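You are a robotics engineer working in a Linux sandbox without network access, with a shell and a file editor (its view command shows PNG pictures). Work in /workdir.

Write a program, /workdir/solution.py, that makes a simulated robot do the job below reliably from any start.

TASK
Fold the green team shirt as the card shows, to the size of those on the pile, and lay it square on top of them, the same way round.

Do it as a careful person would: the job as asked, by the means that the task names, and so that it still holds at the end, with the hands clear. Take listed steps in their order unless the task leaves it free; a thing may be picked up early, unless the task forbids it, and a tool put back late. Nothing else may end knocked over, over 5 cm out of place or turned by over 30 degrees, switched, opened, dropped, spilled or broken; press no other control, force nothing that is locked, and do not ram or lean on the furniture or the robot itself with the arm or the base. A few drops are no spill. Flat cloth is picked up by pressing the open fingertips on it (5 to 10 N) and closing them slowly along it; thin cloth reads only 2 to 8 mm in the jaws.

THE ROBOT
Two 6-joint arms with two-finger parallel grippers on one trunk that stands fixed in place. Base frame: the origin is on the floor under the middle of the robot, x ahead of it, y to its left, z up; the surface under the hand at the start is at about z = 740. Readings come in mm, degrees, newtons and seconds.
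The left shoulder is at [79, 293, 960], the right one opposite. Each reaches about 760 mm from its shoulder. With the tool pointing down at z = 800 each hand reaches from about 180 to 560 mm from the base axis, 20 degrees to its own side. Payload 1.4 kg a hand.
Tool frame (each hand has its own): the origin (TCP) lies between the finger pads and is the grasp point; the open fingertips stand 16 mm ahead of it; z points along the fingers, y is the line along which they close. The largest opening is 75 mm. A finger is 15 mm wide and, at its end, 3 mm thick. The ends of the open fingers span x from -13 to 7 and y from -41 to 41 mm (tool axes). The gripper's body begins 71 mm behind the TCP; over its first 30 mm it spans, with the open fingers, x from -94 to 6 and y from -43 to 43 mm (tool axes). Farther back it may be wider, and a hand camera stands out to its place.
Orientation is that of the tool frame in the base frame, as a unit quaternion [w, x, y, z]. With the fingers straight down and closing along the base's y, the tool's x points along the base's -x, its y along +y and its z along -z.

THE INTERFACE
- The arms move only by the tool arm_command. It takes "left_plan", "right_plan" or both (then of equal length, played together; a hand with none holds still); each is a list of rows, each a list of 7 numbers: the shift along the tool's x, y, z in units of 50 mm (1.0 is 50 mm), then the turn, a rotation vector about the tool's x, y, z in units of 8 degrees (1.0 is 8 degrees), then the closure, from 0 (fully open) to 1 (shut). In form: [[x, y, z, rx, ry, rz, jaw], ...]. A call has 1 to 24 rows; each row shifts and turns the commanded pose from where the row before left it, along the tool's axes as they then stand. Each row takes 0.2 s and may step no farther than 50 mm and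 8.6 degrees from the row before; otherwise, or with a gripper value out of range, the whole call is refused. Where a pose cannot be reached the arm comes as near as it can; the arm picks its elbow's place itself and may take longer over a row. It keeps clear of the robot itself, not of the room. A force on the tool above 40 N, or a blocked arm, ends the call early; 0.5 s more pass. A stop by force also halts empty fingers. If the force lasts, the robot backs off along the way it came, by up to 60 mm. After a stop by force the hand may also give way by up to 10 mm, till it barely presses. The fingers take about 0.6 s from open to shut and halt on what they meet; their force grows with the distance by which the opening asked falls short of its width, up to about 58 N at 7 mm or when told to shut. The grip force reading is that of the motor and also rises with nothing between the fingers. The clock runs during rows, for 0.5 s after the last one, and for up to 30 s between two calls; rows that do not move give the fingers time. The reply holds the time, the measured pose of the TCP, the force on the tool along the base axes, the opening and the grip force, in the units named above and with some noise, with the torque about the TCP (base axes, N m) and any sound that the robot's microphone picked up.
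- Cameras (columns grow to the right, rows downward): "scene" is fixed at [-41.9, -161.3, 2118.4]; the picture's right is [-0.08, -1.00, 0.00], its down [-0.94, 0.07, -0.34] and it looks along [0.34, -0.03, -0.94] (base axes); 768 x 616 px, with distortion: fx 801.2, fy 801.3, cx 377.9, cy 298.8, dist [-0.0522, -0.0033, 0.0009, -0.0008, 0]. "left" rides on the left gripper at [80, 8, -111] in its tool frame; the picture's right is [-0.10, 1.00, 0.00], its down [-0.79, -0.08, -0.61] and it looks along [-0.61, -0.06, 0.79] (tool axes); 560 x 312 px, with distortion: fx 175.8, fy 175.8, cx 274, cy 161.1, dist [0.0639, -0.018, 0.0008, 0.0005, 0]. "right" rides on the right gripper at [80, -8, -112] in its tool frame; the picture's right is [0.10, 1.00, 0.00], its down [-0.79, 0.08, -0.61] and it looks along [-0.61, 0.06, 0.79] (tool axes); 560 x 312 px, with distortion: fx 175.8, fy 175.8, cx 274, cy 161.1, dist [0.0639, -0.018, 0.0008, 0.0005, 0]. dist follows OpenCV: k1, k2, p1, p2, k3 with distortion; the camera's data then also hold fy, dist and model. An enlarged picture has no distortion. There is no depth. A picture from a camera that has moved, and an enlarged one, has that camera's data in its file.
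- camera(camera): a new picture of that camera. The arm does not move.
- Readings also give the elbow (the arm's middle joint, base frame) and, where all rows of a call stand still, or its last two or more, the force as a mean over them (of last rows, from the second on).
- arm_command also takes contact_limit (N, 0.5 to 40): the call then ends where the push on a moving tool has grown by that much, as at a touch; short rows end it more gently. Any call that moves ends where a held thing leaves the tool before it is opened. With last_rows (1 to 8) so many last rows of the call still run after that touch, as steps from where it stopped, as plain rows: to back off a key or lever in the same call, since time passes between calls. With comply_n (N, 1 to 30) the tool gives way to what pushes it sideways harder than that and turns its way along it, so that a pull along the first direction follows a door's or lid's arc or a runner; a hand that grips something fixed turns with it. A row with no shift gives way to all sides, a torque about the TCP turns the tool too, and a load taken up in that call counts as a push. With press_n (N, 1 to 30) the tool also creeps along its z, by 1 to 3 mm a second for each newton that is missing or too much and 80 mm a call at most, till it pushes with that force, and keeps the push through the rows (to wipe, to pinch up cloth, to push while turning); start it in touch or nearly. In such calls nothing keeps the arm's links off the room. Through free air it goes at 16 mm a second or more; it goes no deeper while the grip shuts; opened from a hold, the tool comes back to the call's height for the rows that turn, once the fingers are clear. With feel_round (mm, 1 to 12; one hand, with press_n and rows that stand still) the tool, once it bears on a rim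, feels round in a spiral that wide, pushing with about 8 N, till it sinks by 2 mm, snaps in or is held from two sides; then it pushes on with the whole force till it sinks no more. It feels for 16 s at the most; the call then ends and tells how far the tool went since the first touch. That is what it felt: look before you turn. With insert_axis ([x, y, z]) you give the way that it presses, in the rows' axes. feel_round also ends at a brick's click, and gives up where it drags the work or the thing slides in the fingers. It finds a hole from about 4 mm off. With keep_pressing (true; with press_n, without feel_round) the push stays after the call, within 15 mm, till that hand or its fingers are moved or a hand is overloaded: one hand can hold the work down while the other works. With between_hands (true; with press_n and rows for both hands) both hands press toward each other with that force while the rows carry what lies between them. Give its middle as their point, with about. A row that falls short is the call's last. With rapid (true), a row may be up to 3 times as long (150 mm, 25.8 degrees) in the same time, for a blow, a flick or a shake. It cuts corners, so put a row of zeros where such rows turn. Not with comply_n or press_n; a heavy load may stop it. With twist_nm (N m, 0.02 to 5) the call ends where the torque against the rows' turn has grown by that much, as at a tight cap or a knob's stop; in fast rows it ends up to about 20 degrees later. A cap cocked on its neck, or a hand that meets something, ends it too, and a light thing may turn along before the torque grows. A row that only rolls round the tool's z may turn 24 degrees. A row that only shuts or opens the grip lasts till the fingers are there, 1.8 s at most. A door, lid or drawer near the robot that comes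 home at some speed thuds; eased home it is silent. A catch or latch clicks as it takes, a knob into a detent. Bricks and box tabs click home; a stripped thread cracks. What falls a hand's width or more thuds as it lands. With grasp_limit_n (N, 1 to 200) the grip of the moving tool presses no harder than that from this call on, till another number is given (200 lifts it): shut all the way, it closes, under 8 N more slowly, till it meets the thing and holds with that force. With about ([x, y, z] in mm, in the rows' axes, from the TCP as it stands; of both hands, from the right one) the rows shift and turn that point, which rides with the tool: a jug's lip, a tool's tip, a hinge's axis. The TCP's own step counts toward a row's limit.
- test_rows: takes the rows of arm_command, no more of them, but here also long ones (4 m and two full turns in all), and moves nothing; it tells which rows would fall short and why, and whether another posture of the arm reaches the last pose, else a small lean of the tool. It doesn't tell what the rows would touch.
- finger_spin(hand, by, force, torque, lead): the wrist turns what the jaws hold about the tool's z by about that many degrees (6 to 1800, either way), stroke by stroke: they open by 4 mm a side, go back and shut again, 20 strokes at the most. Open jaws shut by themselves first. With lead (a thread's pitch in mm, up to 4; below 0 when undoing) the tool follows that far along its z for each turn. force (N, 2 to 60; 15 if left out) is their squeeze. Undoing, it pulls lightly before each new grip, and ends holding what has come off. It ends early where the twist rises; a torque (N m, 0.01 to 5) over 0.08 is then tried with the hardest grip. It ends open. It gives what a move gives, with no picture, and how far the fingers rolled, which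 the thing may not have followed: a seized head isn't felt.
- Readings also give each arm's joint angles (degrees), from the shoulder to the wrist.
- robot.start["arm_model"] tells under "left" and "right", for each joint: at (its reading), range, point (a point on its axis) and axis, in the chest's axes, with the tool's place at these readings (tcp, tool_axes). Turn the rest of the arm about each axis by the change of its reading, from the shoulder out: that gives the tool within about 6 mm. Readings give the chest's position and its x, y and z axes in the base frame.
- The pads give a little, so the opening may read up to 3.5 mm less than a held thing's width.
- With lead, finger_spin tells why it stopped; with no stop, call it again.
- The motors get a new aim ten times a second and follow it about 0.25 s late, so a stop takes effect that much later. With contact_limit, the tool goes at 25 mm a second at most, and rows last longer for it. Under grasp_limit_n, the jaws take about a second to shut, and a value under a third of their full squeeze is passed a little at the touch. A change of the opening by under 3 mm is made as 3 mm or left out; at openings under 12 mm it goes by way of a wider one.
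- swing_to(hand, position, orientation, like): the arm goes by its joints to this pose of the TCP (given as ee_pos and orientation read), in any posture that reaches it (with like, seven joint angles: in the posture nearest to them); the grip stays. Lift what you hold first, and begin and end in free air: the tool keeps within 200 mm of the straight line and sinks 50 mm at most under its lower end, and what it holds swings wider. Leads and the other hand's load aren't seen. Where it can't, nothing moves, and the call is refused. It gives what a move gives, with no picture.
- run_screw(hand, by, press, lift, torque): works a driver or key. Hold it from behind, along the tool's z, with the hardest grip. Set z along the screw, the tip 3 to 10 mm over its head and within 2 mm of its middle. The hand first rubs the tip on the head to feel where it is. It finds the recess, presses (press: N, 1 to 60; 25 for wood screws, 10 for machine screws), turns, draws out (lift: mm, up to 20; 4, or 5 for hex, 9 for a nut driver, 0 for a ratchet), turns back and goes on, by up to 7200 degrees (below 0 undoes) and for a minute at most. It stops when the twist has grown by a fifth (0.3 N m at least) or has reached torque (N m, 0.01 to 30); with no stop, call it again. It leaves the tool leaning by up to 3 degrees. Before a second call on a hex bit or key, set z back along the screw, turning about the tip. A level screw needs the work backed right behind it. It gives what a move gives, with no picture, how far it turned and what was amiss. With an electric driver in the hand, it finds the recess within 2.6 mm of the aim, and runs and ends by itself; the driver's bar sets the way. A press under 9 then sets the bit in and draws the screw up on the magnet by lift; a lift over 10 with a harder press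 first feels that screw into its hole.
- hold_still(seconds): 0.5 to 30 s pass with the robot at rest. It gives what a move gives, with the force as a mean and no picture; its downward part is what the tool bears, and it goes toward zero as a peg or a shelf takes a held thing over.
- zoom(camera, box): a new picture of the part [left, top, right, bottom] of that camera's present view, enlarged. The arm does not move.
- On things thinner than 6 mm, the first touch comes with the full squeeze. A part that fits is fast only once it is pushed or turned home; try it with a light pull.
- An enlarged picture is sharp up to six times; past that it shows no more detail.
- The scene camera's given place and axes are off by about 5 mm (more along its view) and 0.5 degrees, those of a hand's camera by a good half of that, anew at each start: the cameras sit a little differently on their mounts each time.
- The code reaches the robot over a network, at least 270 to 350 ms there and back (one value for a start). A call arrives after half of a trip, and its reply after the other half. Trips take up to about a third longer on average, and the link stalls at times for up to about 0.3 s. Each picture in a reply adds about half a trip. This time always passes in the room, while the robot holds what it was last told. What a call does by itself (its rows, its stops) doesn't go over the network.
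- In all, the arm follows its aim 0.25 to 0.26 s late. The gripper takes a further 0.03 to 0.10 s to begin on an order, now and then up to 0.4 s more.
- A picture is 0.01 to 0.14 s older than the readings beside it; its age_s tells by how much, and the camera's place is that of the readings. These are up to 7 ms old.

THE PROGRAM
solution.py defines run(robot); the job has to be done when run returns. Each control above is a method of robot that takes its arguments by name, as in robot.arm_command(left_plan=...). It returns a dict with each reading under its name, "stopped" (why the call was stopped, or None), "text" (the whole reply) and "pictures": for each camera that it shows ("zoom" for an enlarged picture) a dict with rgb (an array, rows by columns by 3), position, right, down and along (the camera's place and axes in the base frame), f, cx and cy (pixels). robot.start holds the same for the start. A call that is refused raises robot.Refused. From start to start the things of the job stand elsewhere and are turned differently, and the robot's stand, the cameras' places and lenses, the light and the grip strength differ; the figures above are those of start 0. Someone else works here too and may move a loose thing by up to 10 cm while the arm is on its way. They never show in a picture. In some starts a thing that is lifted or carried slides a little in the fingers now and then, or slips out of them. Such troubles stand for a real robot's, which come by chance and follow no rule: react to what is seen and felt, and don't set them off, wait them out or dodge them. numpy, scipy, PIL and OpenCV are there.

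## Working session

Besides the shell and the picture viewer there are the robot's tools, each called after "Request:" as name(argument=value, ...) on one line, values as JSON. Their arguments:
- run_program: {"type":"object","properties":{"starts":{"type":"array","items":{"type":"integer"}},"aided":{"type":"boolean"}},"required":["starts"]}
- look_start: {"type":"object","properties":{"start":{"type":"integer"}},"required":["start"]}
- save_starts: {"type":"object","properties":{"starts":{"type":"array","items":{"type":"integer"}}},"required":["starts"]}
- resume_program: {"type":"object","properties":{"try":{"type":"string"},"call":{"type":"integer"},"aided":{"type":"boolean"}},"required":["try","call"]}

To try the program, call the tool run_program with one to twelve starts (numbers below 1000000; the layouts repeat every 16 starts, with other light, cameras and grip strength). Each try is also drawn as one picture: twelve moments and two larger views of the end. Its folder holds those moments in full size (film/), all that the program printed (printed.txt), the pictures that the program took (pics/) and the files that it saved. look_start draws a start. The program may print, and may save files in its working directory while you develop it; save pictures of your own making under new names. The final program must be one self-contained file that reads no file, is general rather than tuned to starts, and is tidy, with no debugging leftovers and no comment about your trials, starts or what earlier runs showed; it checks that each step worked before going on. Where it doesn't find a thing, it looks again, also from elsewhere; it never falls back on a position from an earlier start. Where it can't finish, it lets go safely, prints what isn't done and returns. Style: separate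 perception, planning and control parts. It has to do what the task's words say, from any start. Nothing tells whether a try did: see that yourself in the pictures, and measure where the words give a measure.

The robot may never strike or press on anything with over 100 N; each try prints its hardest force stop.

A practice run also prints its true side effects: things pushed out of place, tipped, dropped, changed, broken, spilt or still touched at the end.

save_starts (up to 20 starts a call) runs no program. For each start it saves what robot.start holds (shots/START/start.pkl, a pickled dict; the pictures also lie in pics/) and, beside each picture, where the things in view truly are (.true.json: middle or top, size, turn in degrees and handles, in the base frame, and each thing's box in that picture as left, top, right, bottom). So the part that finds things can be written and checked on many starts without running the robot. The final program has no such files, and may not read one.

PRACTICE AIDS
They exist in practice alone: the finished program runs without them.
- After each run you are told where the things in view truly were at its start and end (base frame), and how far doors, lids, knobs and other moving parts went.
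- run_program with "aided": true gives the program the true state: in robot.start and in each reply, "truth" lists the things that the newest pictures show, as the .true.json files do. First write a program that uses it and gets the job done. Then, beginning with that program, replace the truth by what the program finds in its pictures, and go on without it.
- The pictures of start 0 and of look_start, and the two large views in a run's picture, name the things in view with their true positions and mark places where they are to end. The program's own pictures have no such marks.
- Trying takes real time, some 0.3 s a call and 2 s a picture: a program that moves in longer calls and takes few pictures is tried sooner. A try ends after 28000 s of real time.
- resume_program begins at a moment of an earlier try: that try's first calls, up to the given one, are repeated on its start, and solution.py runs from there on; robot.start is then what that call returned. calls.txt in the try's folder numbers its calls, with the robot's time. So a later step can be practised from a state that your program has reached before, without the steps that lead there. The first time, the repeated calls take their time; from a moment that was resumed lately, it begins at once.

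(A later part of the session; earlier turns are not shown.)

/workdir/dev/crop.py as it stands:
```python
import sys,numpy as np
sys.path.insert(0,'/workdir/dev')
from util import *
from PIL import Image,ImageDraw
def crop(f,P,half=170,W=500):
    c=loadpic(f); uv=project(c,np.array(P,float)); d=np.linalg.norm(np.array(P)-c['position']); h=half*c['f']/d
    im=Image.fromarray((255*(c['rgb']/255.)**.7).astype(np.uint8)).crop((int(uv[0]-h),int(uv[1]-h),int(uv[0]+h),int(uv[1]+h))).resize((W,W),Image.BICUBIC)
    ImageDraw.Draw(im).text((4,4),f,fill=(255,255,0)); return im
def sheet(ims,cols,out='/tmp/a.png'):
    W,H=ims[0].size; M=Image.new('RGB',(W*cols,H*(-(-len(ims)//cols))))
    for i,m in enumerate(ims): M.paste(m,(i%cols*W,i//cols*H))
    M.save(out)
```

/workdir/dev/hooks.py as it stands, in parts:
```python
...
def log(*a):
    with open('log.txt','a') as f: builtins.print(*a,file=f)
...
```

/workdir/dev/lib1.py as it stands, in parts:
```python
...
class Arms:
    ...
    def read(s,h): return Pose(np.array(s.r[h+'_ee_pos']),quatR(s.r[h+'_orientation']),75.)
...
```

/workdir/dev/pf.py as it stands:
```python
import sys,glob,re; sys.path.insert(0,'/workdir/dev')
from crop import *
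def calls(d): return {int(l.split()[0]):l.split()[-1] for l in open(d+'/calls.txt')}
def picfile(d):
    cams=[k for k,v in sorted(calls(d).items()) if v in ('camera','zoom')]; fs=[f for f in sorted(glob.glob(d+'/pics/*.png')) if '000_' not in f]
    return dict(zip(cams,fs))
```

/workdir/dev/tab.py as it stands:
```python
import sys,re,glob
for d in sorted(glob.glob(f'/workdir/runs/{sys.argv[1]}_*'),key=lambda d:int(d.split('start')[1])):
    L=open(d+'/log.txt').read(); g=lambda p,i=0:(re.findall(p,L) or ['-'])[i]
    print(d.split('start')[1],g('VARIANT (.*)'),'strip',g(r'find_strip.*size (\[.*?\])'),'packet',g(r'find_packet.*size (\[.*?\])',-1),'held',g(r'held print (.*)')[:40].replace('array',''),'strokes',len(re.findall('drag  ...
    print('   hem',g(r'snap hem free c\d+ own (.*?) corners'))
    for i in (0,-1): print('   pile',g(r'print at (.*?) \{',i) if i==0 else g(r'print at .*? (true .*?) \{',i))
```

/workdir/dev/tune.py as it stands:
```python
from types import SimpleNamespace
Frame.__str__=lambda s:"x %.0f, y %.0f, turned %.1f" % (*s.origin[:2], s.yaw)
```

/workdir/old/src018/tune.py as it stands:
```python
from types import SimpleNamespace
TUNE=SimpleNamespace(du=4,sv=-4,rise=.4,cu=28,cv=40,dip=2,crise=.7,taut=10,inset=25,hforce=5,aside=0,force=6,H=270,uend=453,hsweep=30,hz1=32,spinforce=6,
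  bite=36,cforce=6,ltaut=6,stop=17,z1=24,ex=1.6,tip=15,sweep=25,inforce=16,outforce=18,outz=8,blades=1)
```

Request:
run_program(starts=[288,289,290,291,292,293,294,296,297,298,300,302], aided=true)

```text
start 288: the program ran to its end; ended at 269 s after 165 calls; force stops 0; side effects: none; picture: runs/022_start288/film.png
truly, at the start (base frame, mm): green team shirt middle [499.0, 65.0, 742.0], its own corners (two of the hem, then the upper outer ends) [[241.0, -119.0, 742.0], [238.0, 246.0, 743.0], [624.0, 340.0, 743.0], [628.0, -208.0, 743.0]], the middle of its top edge [723.0, 67.0, 742.0], 100% lying open; folded team shirt middle [334.0, -324.0, 792.0], turned -103.0 degrees; folded team shirt middle [335.0, -340.0, 771.0], turned -102.0 degrees; folded team shirt middle [342.0, -333.0, 750.0], turned -104.0 degrees
truly, at the end (base frame, mm): green team shirt middle [276.0, -338.0, 817.0], its own corners (two of the hem, then the upper outer ends) [[418.0, -304.0, 816.0], [393.0, -351.0, 815.0], [274.0, -309.0, 822.0], [271.0, -376.0, 820.0]], the middle of its top edge [293.0, -412.0, 838.0], 28% lying open; folded team shirt middle [327.0, -315.0, 792.0], turned -101.0 degrees; folded team shirt middle [328.0, -330.0, 771.0], turned -100.0 degrees; folded team shirt middle [335.0, -326.0, 750.0], turned -102.0 degrees
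Not done: no chest print shows on top of the pile
Not done: I lost sight of the pile

start 289: the program ran to its end; ended at 304 s after 170 calls; force stops 0; side effects: uniforme pile was pushed out of place; picture: runs/022_start289/film.png
truly, at the start (base frame, mm): green team shirt middle [518.0, 131.0, 742.0], its own corners (two of the hem, then the upper outer ends) [[255.0, -47.0, 742.0], [262.0, 318.0, 743.0], [650.0, 403.0, 743.0], [640.0, -146.0, 743.0]], the middle of its top edge [742.0, 127.0, 742.0], 100% lying open; folded team shirt middle [454.0, -311.0, 792.0], turned -87.0 degrees; folded team shirt middle [461.0, -314.0, 771.0], turned -86.0 degrees; folded team shirt middle [465.0, -310.0, 750.0], turned -88.0 degrees
truly, at the end (base frame, mm): green team shirt middle [382.0, -179.0, 794.0], its own corners (two of the hem, then the upper outer ends) [[512.0, -280.0, 812.0], [452.0, -359.0, 771.0], [371.0, -109.0, 748.0], [309.0, -113.0, 764.0]], the middle of its top edge [292.0, -43.0, 742.0], 37% lying open; folded team shirt middle [416.0, -236.0, 792.0], turned -85.0 degrees; folded team shirt middle [422.0, -237.0, 771.0], turned -84.0 degrees; folded team shirt middle [427.0, -233.0, 750.0], turned -86.0 degrees; folding card middle [796.0, -408.0, 873.0], turned -88.0 degrees
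Not done: no chest print shows on top of the pile
Not done: I lost sight of the pile

start 290: the program ran to its end; ended at 305 s after 180 calls; force stops 0; side effects: none; picture: runs/022_start290/film.png
truly, at the start (base frame, mm): green team shirt middle [453.0, -38.0, 742.0], its own corners (two of the hem, then the upper outer ends) [[177.0, -195.0, 742.0], [212.0, 169.0, 743.0], [606.0, 223.0, 743.0], [553.0, -323.0, 743.0]], the middle of its top edge [676.0, -59.0, 742.0], 100% lying open; folded team shirt middle [411.0, -517.0, 792.0], turned -69.0 degrees; folded team shirt middle [417.0, -522.0, 771.0], turned -68.0 degrees; folded team shirt middle [420.0, -512.0, 750.0], turned -70.0 degrees
truly, at the end (base frame, mm): green team shirt middle [351.0, -500.0, 808.0], its own corners (two of the hem, then the upper outer ends) [[502.0, -454.0, 814.0], [509.0, -494.0, 817.0], [335.0, -486.0, 847.0], [407.0, -544.0, 822.0]], the middle of its top edge [309.0, -412.0, 806.0], 31% lying open; folded team shirt middle [410.0, -501.0, 792.0], turned -67.0 degrees; folded team shirt middle [417.0, -511.0, 771.0], turned -66.0 degrees; folded team shirt middle [420.0, -504.0, 750.0], turned -68.0 degrees; folding card middle [704.0, -594.0, 873.0], turned -88.0 degrees
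Not done: no chest print shows on top of the pile
Not done: I lost sight of the pile

start 291: the program ran to its end; ended at 299 s after 171 calls; force stops 0; side effects: uniforme pile was pushed out of place; picture: runs/022_start291/film.png
truly, at the start (base frame, mm): green team shirt middle [498.0, 71.0, 742.0], its own corners (two of the hem, then the upper outer ends) [[249.0, -127.0, 742.0], [228.0, 238.0, 743.0], [609.0, 352.0, 743.0], [641.0, -196.0, 743.0]], the middle of its top edge [722.0, 83.0, 742.0], 100% lying open; folded team shirt middle [461.0, -420.0, 792.0], turned -102.0 degrees; folded team shirt middle [462.0, -435.0, 771.0], turned -101.0 degrees; folded team shirt middle [468.0, -429.0, 750.0], turned -104.0 degrees
truly, at the end (base frame, mm): green team shirt middle [402.0, -306.0, 798.0], its own corners (two of the hem, then the upper outer ends) [[557.0, -397.0, 786.0], [433.0, -484.0, 743.0], [377.0, -230.0, 800.0], [324.0, -206.0, 793.0]], the middle of its top edge [316.0, -165.0, 742.0], 36% lying open; folded team shirt middle [422.0, -336.0, 792.0], turned -95.0 degrees; folded team shirt middle [424.0, -345.0, 771.0], turned -96.0 degrees; folded team shirt middle [430.0, -342.0, 750.0], turned -98.0 degrees; folding card middle [749.0, -427.0, 873.0], turned -89.0 degrees
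Not done: no chest print shows on top of the pile
Not done: I lost sight of the pile

start 292: the program ran to its end; ended at 197 s after 122 calls; force stops 0; side effects: none; picture: runs/022_start292/film.png
truly, at the start (base frame, mm): green team shirt middle [478.0, 63.0, 742.0], its own corners (two of the hem, then the upper outer ends) [[261.0, -169.0, 742.0], [186.0, 188.0, 743.0], [545.0, 358.0, 743.0], [659.0, -179.0, 743.0]], the middle of its top edge [697.0, 109.0, 742.0], 100% lying open; folded team shirt middle [355.0, -439.0, 792.0], turned -119.0 degrees; folded team shirt middle [354.0, -442.0, 771.0], turned -118.0 degrees
truly, at the end (base frame, mm): green team shirt middle [510.0, 78.0, 747.0], its own corners (two of the hem, then the upper outer ends) [[281.0, 17.0, 750.0], [276.0, 43.0, 757.0], [631.0, 62.0, 753.0], [618.0, 145.0, 762.0]], the middle of its top edge [724.0, 111.0, 742.0], 54% lying open; folded team shirt middle [355.0, -439.0, 792.0], turned -119.0 degrees
Letting go: a pose was out of reach
Letting go: a pose was out of reach
Not done: stopped in row 2 (left hand): the arm was blocked (forearm on the other arm); the commanded pose is now the measured one

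start 293: the program ran to its end; ended at 324 s after 191 calls; force stops 0; side effects: none; picture: runs/022_start293/film.png
truly, at the start (base frame, mm): green team shirt middle [455.0, 145.0, 742.0], its own corners (two of the hem, then the upper outer ends) [[210.0, -57.0, 742.0], [182.0, 307.0, 743.0], [560.0, 428.0, 743.0], [603.0, -119.0, 743.0]], the middle of its top edge [678.0, 162.0, 742.0], 100% lying open; folded team shirt middle [323.0, -308.0, 792.0], turned -100.0 degrees; folded team shirt middle [324.0, -322.0, 771.0], turned -99.0 degrees; folded team shirt middle [331.0, -318.0, 750.0], turned -102.0 degrees
truly, at the end (base frame, mm): green team shirt middle [276.0, -316.0, 820.0], its own corners (two of the hem, then the upper outer ends) [[362.0, -246.0, 814.0], [377.0, -347.0, 817.0], [271.0, -324.0, 837.0], [299.0, -349.0, 812.0]], the middle of its top edge [316.0, -404.0, 825.0], 27% lying open; folded team shirt middle [316.0, -304.0, 792.0], turned -98.0 degrees; folded team shirt middle [317.0, -317.0, 771.0], turned -97.0 degrees; folded team shirt middle [323.0, -314.0, 750.0], turned -100.0 degrees; folding card middle [667.0, -409.0, 873.0], turned -81.0 degrees
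Letting go: a pose was out of reach
Not done: no chest print shows on top of the pile
Not done: I lost sight of the pile

start 294: the program ran to its end; ended at 325 s after 173 calls; force stops 0; side effects: none; picture: runs/022_start294/film.png
truly, at the start (base frame, mm): green team shirt middle [483.0, 32.0, 742.0], its own corners (two of the hem, then the upper outer ends) [[206.0, -124.0, 742.0], [243.0, 239.0, 743.0], [636.0, 293.0, 743.0], [582.0, -253.0, 742.0]], the middle of its top edge [706.0, 10.0, 742.0], 100% lying open; folded team shirt middle [406.0, -473.0, 792.0], turned -91.0 degrees; folded team shirt middle [409.0, -480.0, 771.0], turned -90.0 degrees; folded team shirt middle [414.0, -476.0, 750.0], turned -93.0 degrees
truly, at the end (base frame, mm): green team shirt middle [362.0, -466.0, 813.0], its own corners (two of the hem, then the upper outer ends) [[464.0, -435.0, 819.0], [426.0, -529.0, 827.0], [370.0, -432.0, 813.0], [378.0, -486.0, 807.0]], the middle of its top edge [438.0, -500.0, 822.0], 28% lying open
Not done: the shirt lies 68 mm and 1 degrees off the pile
Not done: no chest print shows on top of the pile

start 296: the program ran to its end; ended at 292 s after 169 calls; force stops 0; side effects: none; picture: runs/022_start296/film.png
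truly, at the start (base frame, mm): green team shirt middle [540.0, 71.0, 742.0], its own corners (two of the hem, then the upper outer ends) [[291.0, -126.0, 742.0], [271.0, 238.0, 743.0], [651.0, 352.0, 743.0], [682.0, -196.0, 743.0]], the middle of its top edge [764.0, 83.0, 742.0], 100% lying open; folded team shirt middle [434.0, -356.0, 792.0], turned -112.0 degrees; folded team shirt middle [433.0, -365.0, 771.0], turned -111.0 degrees; folded team shirt middle [441.0, -359.0, 750.0], turned -113.0 degrees
truly, at the end (base frame, mm): green team shirt middle [384.0, -241.0, 793.0], its own corners (two of the hem, then the upper outer ends) [[549.0, -346.0, 812.0], [413.0, -436.0, 815.0], [354.0, -155.0, 762.0], [294.0, -163.0, 768.0]], the middle of its top edge [313.0, -85.0, 742.0], 38% lying open; folded team shirt middle [419.0, -321.0, 792.0], turned -104.0 degrees; folded team shirt middle [420.0, -333.0, 771.0], turned -104.0 degrees; folded team shirt middle [427.0, -327.0, 750.0], turned -107.0 degrees
Not done: no chest print shows on top of the pile
Not done: I lost sight of the pile

start 297: the program ran to its end; ended at 291 s after 169 calls; force stops 0; side effects: none; picture: runs/022_start297/film.png
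truly, at the start (base frame, mm): green team shirt middle [540.0, 155.0, 742.0], its own corners (two of the hem, then the upper outer ends) [[249.0, 27.0, 742.0], [321.0, 385.0, 743.0], [718.0, 399.0, 743.0], [610.0, -139.0, 743.0]], the middle of its top edge [759.0, 111.0, 742.0], 100% lying open; folded team shirt middle [418.0, -345.0, 792.0], turned -89.0 degrees; folded team shirt middle [424.0, -350.0, 771.0], turned -88.0 degrees; folded team shirt middle [426.0, -346.0, 750.0], turned -91.0 degrees
truly, at the end (base frame, mm): green team shirt middle [366.0, -249.0, 785.0], its own corners (two of the hem, then the upper outer ends) [[475.0, -313.0, 811.0], [511.0, -382.0, 817.0], [379.0, -186.0, 746.0], [290.0, -203.0, 758.0]], the middle of its top edge [289.0, -97.0, 742.0], 41% lying open; folded team shirt middle [416.0, -333.0, 792.0], turned -89.0 degrees; folded team shirt middle [422.0, -338.0, 771.0], turned -88.0 degrees; folded team shirt middle [424.0, -334.0, 750.0], turned -90.0 degrees
Not done: no chest print shows on top of the pile
Not done: I lost sight of the pile

start 298: the program ran to its end; ended at 292 s after 159 calls; force stops 0; side effects: none; picture: runs/022_start298/film.png
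truly, at the start (base frame, mm): green team shirt middle [519.0, 64.0, 742.0], its own corners (two of the hem, then the upper outer ends) [[314.0, -179.0, 742.0], [221.0, 173.0, 743.0], [571.0, 361.0, 743.0], [712.0, -169.0, 743.0]], the middle of its top edge [735.0, 121.0, 742.0], 100% lying open; folded team shirt middle [362.0, -353.0, 792.0], turned -88.0 degrees; folded team shirt middle [368.0, -358.0, 771.0], turned -87.0 degrees; folded team shirt middle [370.0, -353.0, 750.0], turned -90.0 degrees
truly, at the end (base frame, mm): green team shirt middle [335.0, -352.0, 813.0], its own corners (two of the hem, then the upper outer ends) [[431.0, -345.0, 815.0], [438.0, -358.0, 816.0], [352.0, -333.0, 815.0], [352.0, -370.0, 810.0]], the middle of its top edge [441.0, -350.0, 825.0], 28% lying open; folded team shirt middle [360.0, -352.0, 792.0], turned -88.0 degrees; folded team shirt middle [366.0, -357.0, 771.0], turned -87.0 degrees; folded team shirt middle [370.0, -353.0, 750.0], turned -89.0 degrees
Not done: the shirt lies 34 mm and 0 degrees off the pile

start 300: the program ran to its end; ended at 278 s after 168 calls; force stops 0; side effects: none; picture: runs/022_start300/film.png
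truly, at the start (base frame, mm): green team shirt middle [532.0, 19.0, 742.0], its own corners (two of the hem, then the upper outer ends) [[275.0, -167.0, 742.0], [270.0, 197.0, 743.0], [655.0, 296.0, 743.0], [663.0, -253.0, 743.0]], the middle of its top edge [756.0, 23.0, 742.0], 100% lying open; folded team shirt middle [331.0, -337.0, 792.0], turned -92.0 degrees; folded team shirt middle [333.0, -344.0, 771.0], turned -91.0 degrees; folded team shirt middle [338.0, -340.0, 750.0], turned -93.0 degrees
truly, at the end (base frame, mm): green team shirt middle [296.0, -249.0, 789.0], its own corners (two of the hem, then the upper outer ends) [[441.0, -252.0, 824.0], [439.0, -367.0, 824.0], [275.0, -204.0, 764.0], [215.0, -203.0, 761.0]], the middle of its top edge [237.0, -107.0, 742.0], 41% lying open; folded team shirt middle [334.0, -325.0, 792.0], turned -91.0 degrees; folded team shirt middle [337.0, -333.0, 771.0], turned -90.0 degrees; folded team shirt middle [342.0, -329.0, 750.0], turned -93.0 degrees; folding card middle [685.0, -501.0, 873.0], turned -93.0 degrees
Not done: no chest print shows on top of the pile
Not done: I lost sight of the pile

start 302: the program ran to its end; ended at 286 s after 168 calls; force stops 0; side effects: uniforme pile was pushed out of place; picture: runs/022_start302/film.png
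truly, at the start (base frame, mm): green team shirt middle [530.0, 168.0, 742.0], its own corners (two of the hem, then the upper outer ends) [[302.0, -53.0, 742.0], [245.0, 307.0, 743.0], [613.0, 458.0, 743.0], [698.0, -84.0, 743.0]], the middle of its top edge [751.0, 202.0, 742.0], 100% lying open; folded team shirt middle [439.0, -268.0, 792.0], turned -96.0 degrees; folded team shirt middle [441.0, -278.0, 771.0], turned -95.0 degrees; folded team shirt middle [447.0, -275.0, 750.0], turned -97.0 degrees
truly, at the end (base frame, mm): green team shirt middle [391.0, -151.0, 792.0], its own corners (two of the hem, then the upper outer ends) [[514.0, -250.0, 811.0], [468.0, -341.0, 823.0], [405.0, -69.0, 747.0], [317.0, -81.0, 777.0]], the middle of its top edge [311.0, -1.0, 742.0], 35% lying open; folded team shirt middle [404.0, -225.0, 792.0], turned -96.0 degrees; folded team shirt middle [405.0, -236.0, 771.0], turned -95.0 degrees; folded team shirt middle [411.0, -232.0, 750.0], turned -98.0 degrees; folding card middle [732.0, -398.0, 873.0], turned -83.0 degrees
Not done: no chest print shows on top of the pile
Not done: I lost sight of the pile
```

```bash
cd /workdir; for k in 288 289 290 291 293 294 296 297 298 300 302; do echo $k $(grep VARIANT runs/022_start$k/log.txt) $(grep -B3 'pinched c' runs/022_start$k/log.txt | grep -o 'op=.*\|pinched.*' | tr '\n' ' ') $(grep '^find_strip' runs/022_start$k/log.txt | tail -1| grep -o 'size.*\]') $(grep -A1 '^find_packet' runs/022_start$k/log.txt | tail -2 | grep -o 'size.*\]\|own .* corners' | tr '\n' ' '); done; python - <<'E'
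import re
from PIL import Image
ks=[298,294,288,289,296,290]
o=Image.new('RGB',(1680,312*4))
for i,k in enumerate(ks):
    L=open(f'/workdir/runs/022_start{k}/log.txt').read(); c=int(re.findall(r'pinched c(\d+)',L)[-1])
    o.paste(Image.open(f'/workdir/runs/022_start{k}/pics/{c-1:03d}_left.png'),((i%3)*560,(i//3)*624)); o.paste(Image.open(f'/workdir/runs/022_start{k}/pics/{c:03d}_right.png'),((i%3)*560,(i//3)*624+312))
o.save('/tmp/a.png')
E
```

```text
288 VARIANT (36, 44, 24, 68, 1) op=3.5 op=4.7 pinched c123 size [183.9 213.1 192. ] size [235.6 201.6] own [[102,-20,4],[102,23,4],[6,-25,7],[16,40,9],[112,-9,2]] top 38 corners
289 VARIANT (30, 36, 24, 76, 0) op=3.0 op=1.1 pinched c123 size [178.1 206.6 194.8] size [239.3 210.3] own [[104,-9,4],[96,33,7],[15,-39,5],[13,24,20],[118,-4,2]] top 38 corners
290 VARIANT (36, 52, 24, 60, 1) op=7.6 op=7.4 pinched c133 size [167.7 196.1 202. ] size [233.3 202.4] own [[98,-17,4],[98,15,4],[7,-56,6],[5,39,15],[104,-4,2]] top 32 corners
291 VARIANT (44, 44, 16, 68, 0) op=4.3 op=2.9 pinched c123 size [192.6 227.5 214.1] size [233.5 223.4] own [[116,-31,4],[112,38,5],[4,-29,9],[15,22,17],[123,-2,2]] top 45 corners
293 VARIANT (30, 44, 24, 68, 0) op=3.1 op=4.3 pinched c150 size [176.6 186.3 199.6] size [240.3 199.1] own [[102,-24,4],[84,33,6],[23,-42,6],[34,44,9],[122,-10,2]] top 45 corners
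294 VARIANT (44, 52, 16, 60, 1) op=6.2 op=6.5 pinched c129 size [192.2 209.4 212.8] size [237.7 217. ] own [[100,-26,4],[105,31,4],[17,-41,9],[10,28,16],[114,2,2]] top 44 corners
296 VARIANT (36, 44, 16, 68, 1) op=5.5 op=4.1 pinched c123 size [177.2 202.5 206.9] size [232.2 209.4] own [[114,-26,5],[99,18,4],[7,-19,11],[19,44,13],[112,-12,2]] top 40 corners
297 VARIANT (44, 36, 32, 76, 0) op=2.9 op=3.6 pinched c123 size [183.4 217.7 195.7] size [237.6 208.1] own [[102,-16,4],[115,33,4],[3,-50,6],[5,36,17],[116,7,2]] top 45 corners
298 VARIANT (30, 52, 32, 60, 1) op=4.3 op=7.4 pinched c128 size [175.1 208.3 192.2] size [241.4 205.8] own [[77,0,4],[83,16,3],[20,-17,11],[4,20,17],[106,9,2]] top 38 corners
300 VARIANT (44, 44, 24, 68, 1) op=6.3 op=4.4 pinched c127 size [196.2 206.9 170.2] size [231.6 221.3] own [[130,-62,6],[123,28,6],[6,-12,14],[23,40,15],[125,-14,2]] top 39 corners
302 VARIANT (36, 36, 24, 76, 1) op=3.6 op=3.6 pinched c128 size [182.8 209.2 179.7] size [239.6 199.5] own [[93,-17,4],[104,27,4],[11,-58,8],[-1,39,14],[113,-1,2]] top 43 cornersTraceback (most recent call last):
  File "<stdin>", line 7, in <module>
    fp = builtins.open(filename, "rb")
FileNotFoundError: [Errno 2] No such file or directory: '/workdir/runs/022_start294/pics/128_left.png'
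```

View /tmp/a.png

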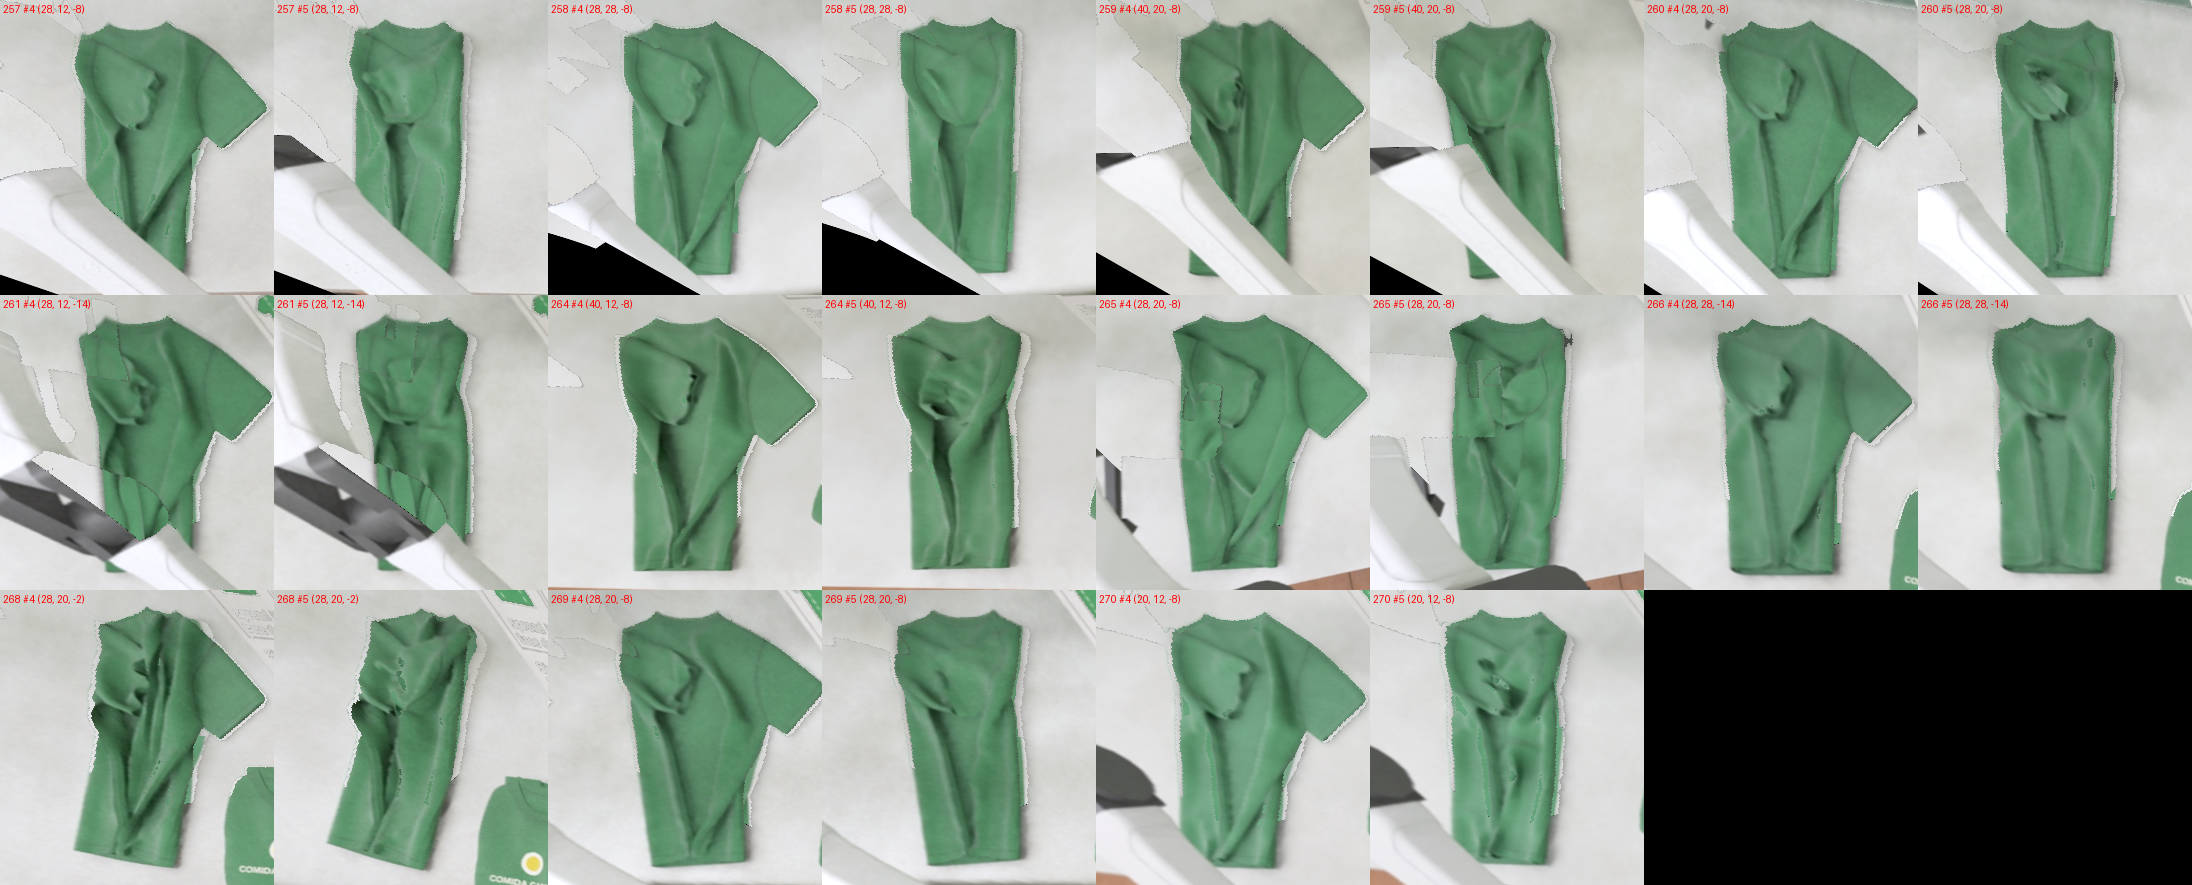

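```bash
cd /workdir; cat > dev/pp.py <<'E'
"""pp.py run tag k... : the two hand pictures taken just before a log tag"""
import re,sys,glob
from PIL import Image,ImageDraw
run,tag,ks=sys.argv[1],sys.argv[2],sys.argv[3:]
o=Image.new('RGB',(1680,624*-(-len(ks)//3)))
for i,k in enumerate(ks):
    d=f'/workdir/runs/{run}_start{k}'; c=int(re.findall(tag+r' c(\d+)',open(d+'/log.txt').read())[-1])
    for j,h in enumerate(('left','right')):
        f=min(glob.glob(f'{d}/pics/*_{h}.png'),key=lambda f:abs(int(f.split('/')[-1][:3])-c+1-j)); im=Image.open(f).convert('RGB'); ImageDraw.Draw(im).text((3,3),k+' '+f.split('/')[-1],fill=(255,0,0))
        o.paste(im,((i%3)*560,(i//3)*624+312*j))
o.save('/tmp/a.png')
E
python dev/pp.py 022 pinched 298 294 288 289 296 290
```

```text
(no output)
```

View /tmp/a.png

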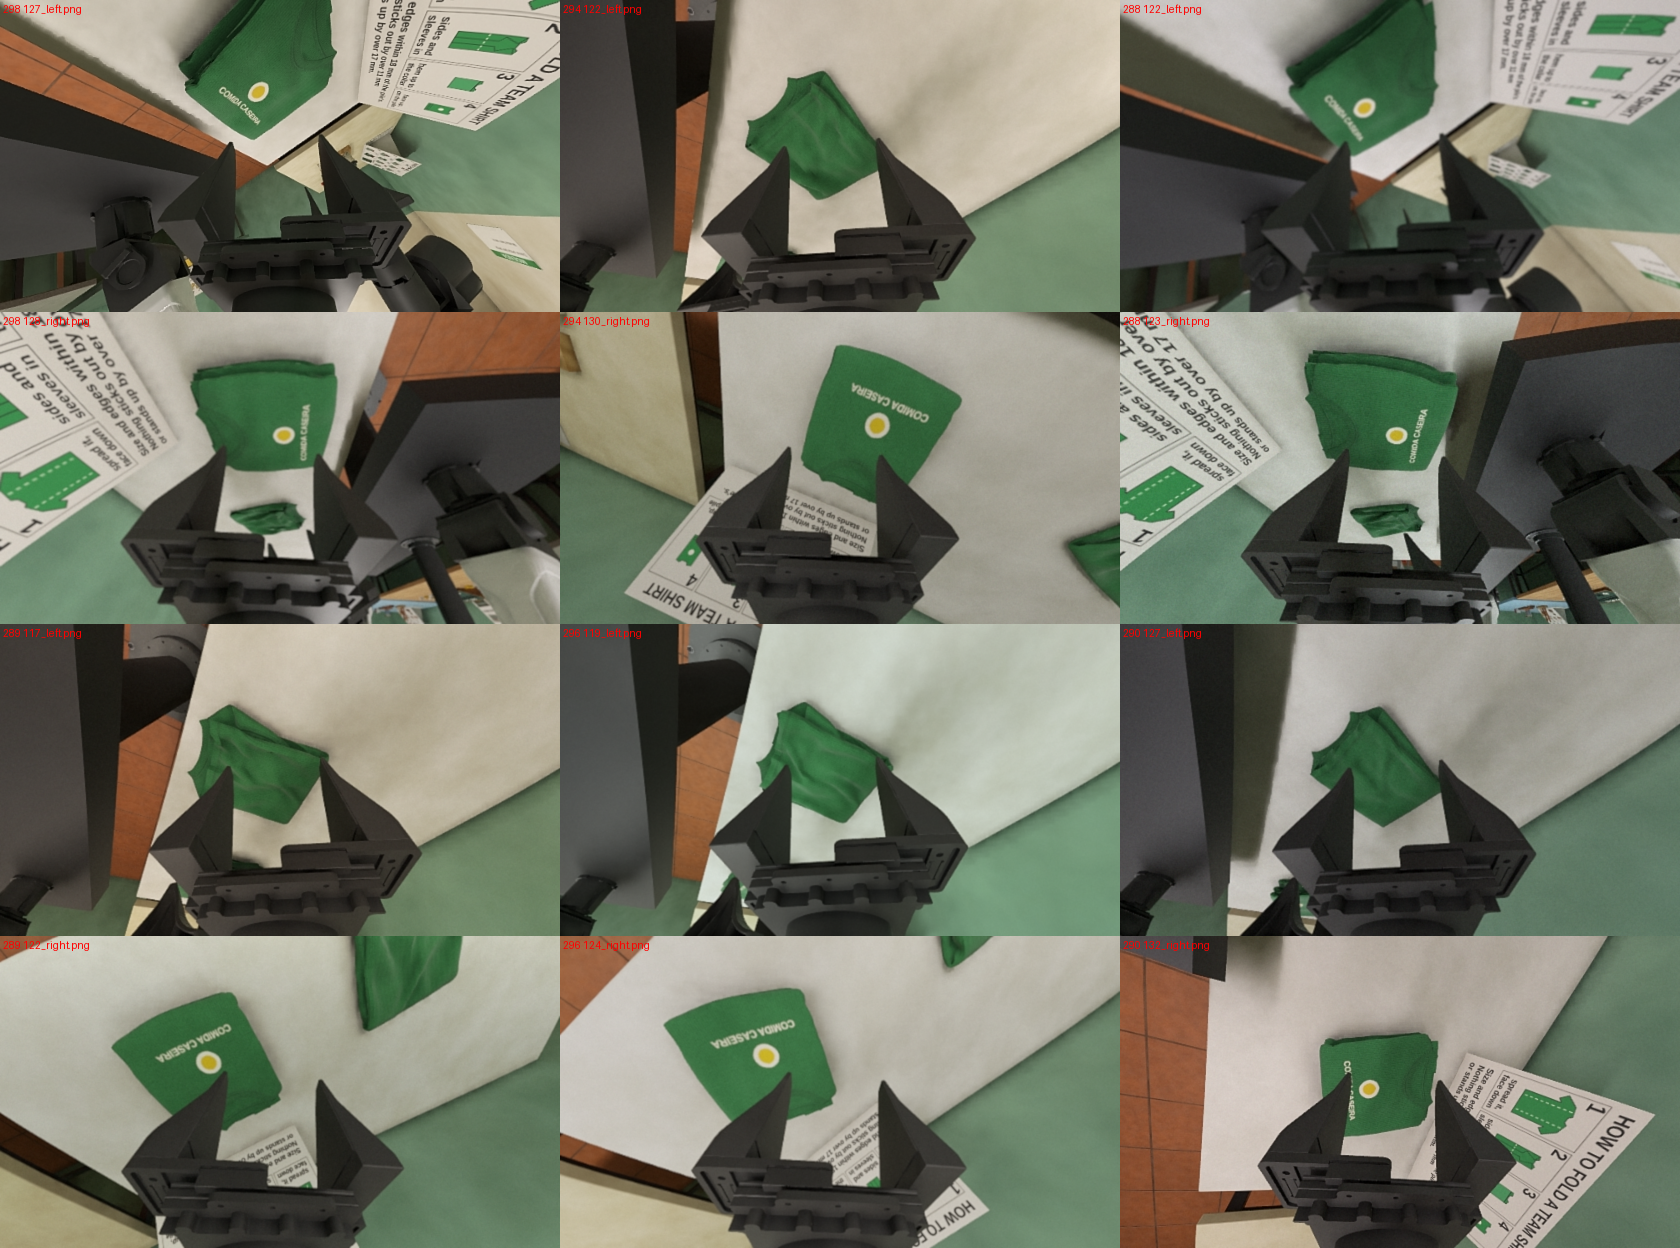

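```bash
cd /workdir; cat dev/replay.py | head -40; ls runs/022_start298/pics | grep png | tr '\n' ' ' | cut -c700-; grep -n 'pinched\|test' runs/022_start298/log.txt | cut -c1-200; sed -n '120,140p' runs/022_start298/calls.txt | cut -c1-100
```

```text
import sys,glob,re,pickle,json,os; sys.path.insert(0,'/workdir/dev')
from pf import *
exec(''.join(open(f).read() for f in sorted(glob.glob('/workdir/src/[a-e]_*.py'))+['/workdir/dev/tune.py']))
np.set_printoptions(precision=1,suppress=True,linewidth=220)
class Run:
    def __init__(s,d):
        s.d=d; s.L=open(d+'/log.txt').read(); s.pf=picfile(d); st=pickle.load(open(d+'/state.pkl','rb'))
        s.arms={h:Arm(h) for h in SIDE}; s.cams={'scene':SceneCamera()}; s.cams['scene'].error[:]=st['errors']['scene']
        for h in SIDE:
            s.arms[h].error[:]=st['errors'][h]; c=HandCamera.__new__(HandCamera); c.arm=s.arms[h]; c.error=c.arm.error; c.offset,c.axes=st['mounts'][h]; s.cams[h]=c
        s.pile=st['pile'] and Frame(st['pile'][0],st['pile'][1],st['pile'][0][2])
    def steps(s,name):
        out=[]
        for m in re.finditer(name+r' c(\d+)-(\d+).*?-> (.*)',s.L):
            g=re.search(r'x (-?\d+), y (-?\d+), turned (-?[\d.]+)',m.group(3))
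            out.append((int(m.group(1)),int(m.group(2)),g and Frame([float(g.group(1)),float(g.group(2))],float(g.group(3))),m.group(3)))
        return out
    def files(s,a,b): return [f for n,f in s.pf.items() if a<n<=b]
    def views(s,a,b,hide=True):
        V=[]
        for f in s.files(a,b):
            n=f[:-4].split('_')[-1]; v=View(s.cams['scene' if n=='zoom' else n],loadpic(f[:-4])); v.file=f; V.append(v)
        if hide: j=Job.__new__(Job); j.pile=s.pile; j.without_pile(V)
        return V
def topview(v,F,z,hu=170,hv=170,res=.8,u0=0):
    U,V=np.meshgrid(np.arange(u0+hu,u0-hu,-res),np.arange(hv,-hv,-res),indexing='ij')
    im=v.from_above(v.rgb,F.at(U,V,z-F.origin[2])); im=(255*(np.clip(im,0,255)/255.)**.7).astype(np.uint8)
    px=lambda uv:np.c_[(hv-uv[:,1])/res,(u0+hu-uv[:,0])/res]
    return np.ascontiguousarray(im),px
eft.png 113_right.png 114_scene.png 115_zoom.png 123_left.png 124_right.png 125_scene.png 127_left.png 128_right.png 129_scene.png 138_left.png 140_right.png 141_scene.png 143_left.png 144_right.png 145_scene.png 149_left.png 150_right.png 156_left.png 157_right.png 158_scene.png 159_zoom.png 170_left.png 171_right.png 172_scene.png 173_zoom.png 181_left.png 182_right.png 183_scene.png 185_zoom.png 
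93:   test every row is in reach
143:   test every row is in reach
149:  pinched c128
120 210.3 s arm_command
121 210.6 s camera
122 211.1 s camera
123 211.6 s camera
124 212.1 s test_rows
125 215.1 s arm_command
126 218.8 s arm_command
127 219.1 s camera
128 219.6 s camera
129 224.2 s arm_command
130 228.4 s arm_command
131 232.6 s arm_command
132 234.3 s arm_command
133 234.6 s camera
134 235.1 s camera
135 235.5 s camera
136 236.0 s zoom
137 241.4 s arm_command
138 244.1 s arm_command
139 246.3 s arm_command
140 249.7 s arm_command
```

```bash
cd /workdir; cat > dev/pp.py <<'E'
"""pp.py run tag k... : the two hand pictures taken just before a log tag"""
import re,sys,glob
sys.path.insert(0,'/workdir/dev')
from pf import picfile
from PIL import Image,ImageDraw
run,tag,ks=sys.argv[1],sys.argv[2],sys.argv[3:]
o=Image.new('RGB',(1680,624*-(-len(ks)//3)))
for i,k in enumerate(ks):
    d=f'/workdir/runs/{run}_start{k}'; c=int(re.findall(tag+r' c(\d+)',open(d+'/log.txt').read())[-1]); pf=picfile(d)
    for j in (0,1):
        f=pf[c-1+j]; im=Image.open(f).convert('RGB').crop((140,70,420,226)).resize((560,312),Image.LANCZOS).point(lambda v:int(255*(v/255)**.7)); ImageDraw.Draw(im).text((3,3),k+' '+f.split('/')[-1],fill=(255,0,0))
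        o.paste(im,((i%3)*560,(i//3)*624+312*j))
o.save('/tmp/a.png')
E
python dev/pp.py 022 pinched 298 294 288 289 296 290
```

```text
(no output)
```

View /tmp/a.png

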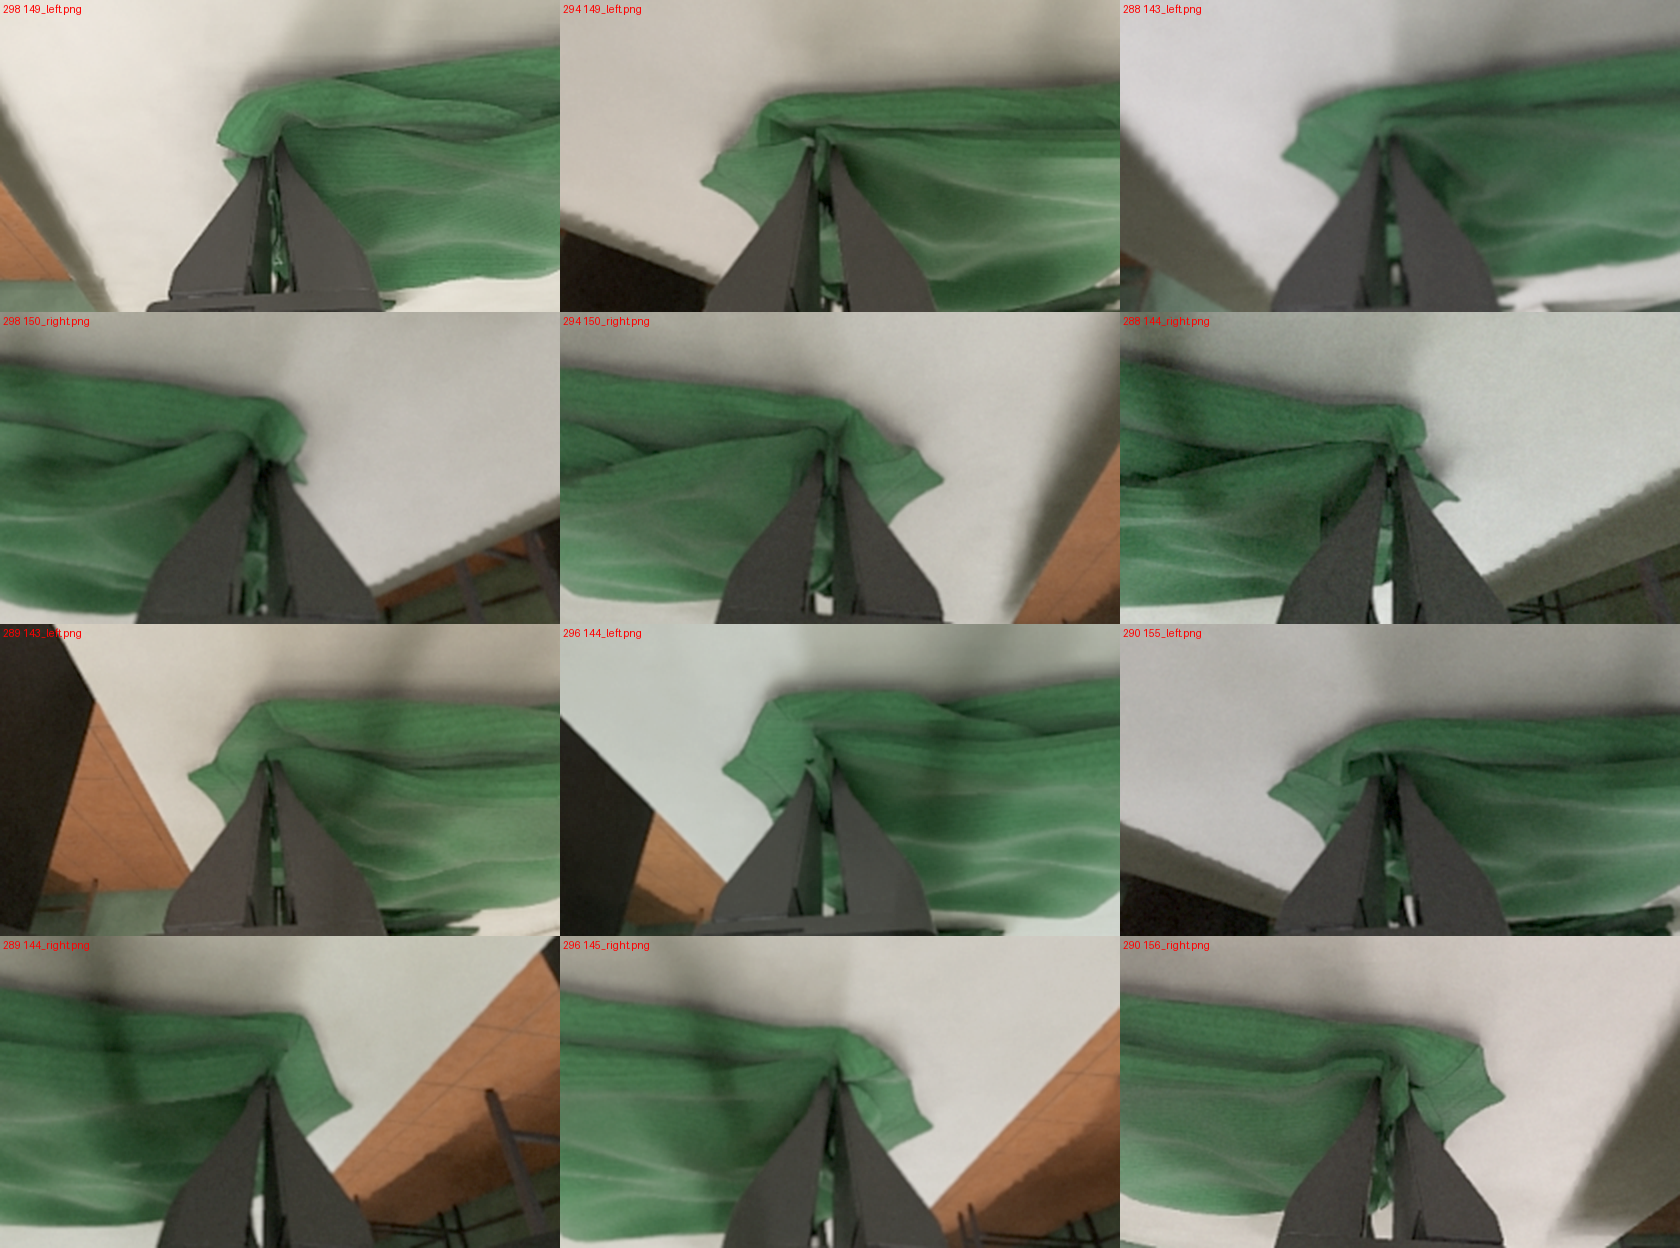

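```bash
cd /workdir; python dev/tab.py 022 | grep -A3 '^298\|^294' | cut -c1-220; grep 'snap' runs/022_start298/log.txt | cut -c1-220; python - <<'E'
from PIL import Image
import sys; sys.path.insert(0,'/workdir/dev')
d='/workdir/runs/022_start298/pics/'
o=Image.new('RGB',(1680,900))
for i,f in enumerate(('159_zoom','173_zoom','185_zoom')): o.paste(Image.open(d+f+'.png').resize((560,560)),(560*i,0))
for i,f in enumerate(('156_left','157_right','171_right')): o.paste(Image.open(d+f+'.png'),(560*i,570))
o.save('/tmp/a.png')
E
```

```text
294 (44, 52, 16, 60, 1) strip [192.2 209.4 212.8] packet [237.7 217. ] held - strokes 2
   hem [[114,-29,4],[118,29,4],[31,-44,10],[23,25,17],[127,0,2]] top 44
   pile [-68.    1.1] 1.0 true [[-134,-91,-12],[93,-80,8],[98,97,3],[-118,102,13],[37,-31,27]] top 46 [[55,37,27],[22,-58,26],[-34,36,13],[-24,-17,5],[37,-31,27]] top 46
   pile true [[-131,-94,-6],[94,-82,6],[98,96,4],[-120,101,13],[37,-32,20]] top 45 [[61,33,17],[25,-62,25],[-33,34,11],[-24,-19,5],[37,-32,20]] top 45
--
298 (30, 52, 32, 60, 1) strip [175.1 208.3 192.2] packet [241.4 205.8] held - strokes 2
   hem [[106,-9,4],[111,6,3],[44,-28,14],[33,13,19],[134,-4,2]] top 39
   pile [-34.3  -3.2] 0.3 true [[-125,106,4],[-129,-98,9],[97,-84,17],[73,116,6],[85,0,25]] top 37 [[72,5,14],[78,-9,16],[-6,21,13],[-9,-17,7],[85,0,25]] top 37
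   pile true [[-127,102,4],[-133,-96,2],[97,-86,14],[105,83,7],[81,-1,23]] top 35 [[71,5,13],[78,-9,14],[-7,19,13],[-9,-18,8],[81,-1,23]] top 35
  snap hem free c97 own [[106,-9,4],[111,6,3],[44,-28,14],[33,13,19],[134,-4,2]] top 39 corners [[-93,106,16],[-99,-102,13],[101,-121,7],[127,88,14],[134,-4,2]] top 39
  snap seen c136 own [[77,6,13],[83,-8,15],[-1,22,12],[-4,-16,6],[90,1,24]] top 36 corners [[-120,107,3],[-124,-97,8],[102,-83,16],[78,117,5],[90,1,24]] top 36
  snap patted c148 own [[77,6,13],[83,-8,15],[-1,22,12],[-3,-16,6],[89,0,23]] top 36 corners [[-121,105,2],[-130,-94,2],[103,-84,14],[110,84,7],[89,0,23]] top 36
  snap end c159 own [[78,7,11],[84,-6,12],[-1,22,11],[-2,-15,6],[88,2,21]] top 33 corners [[-120,105,2],[-127,-94,0],[104,-84,12],[112,86,5],[88,2,21]] top 33
```

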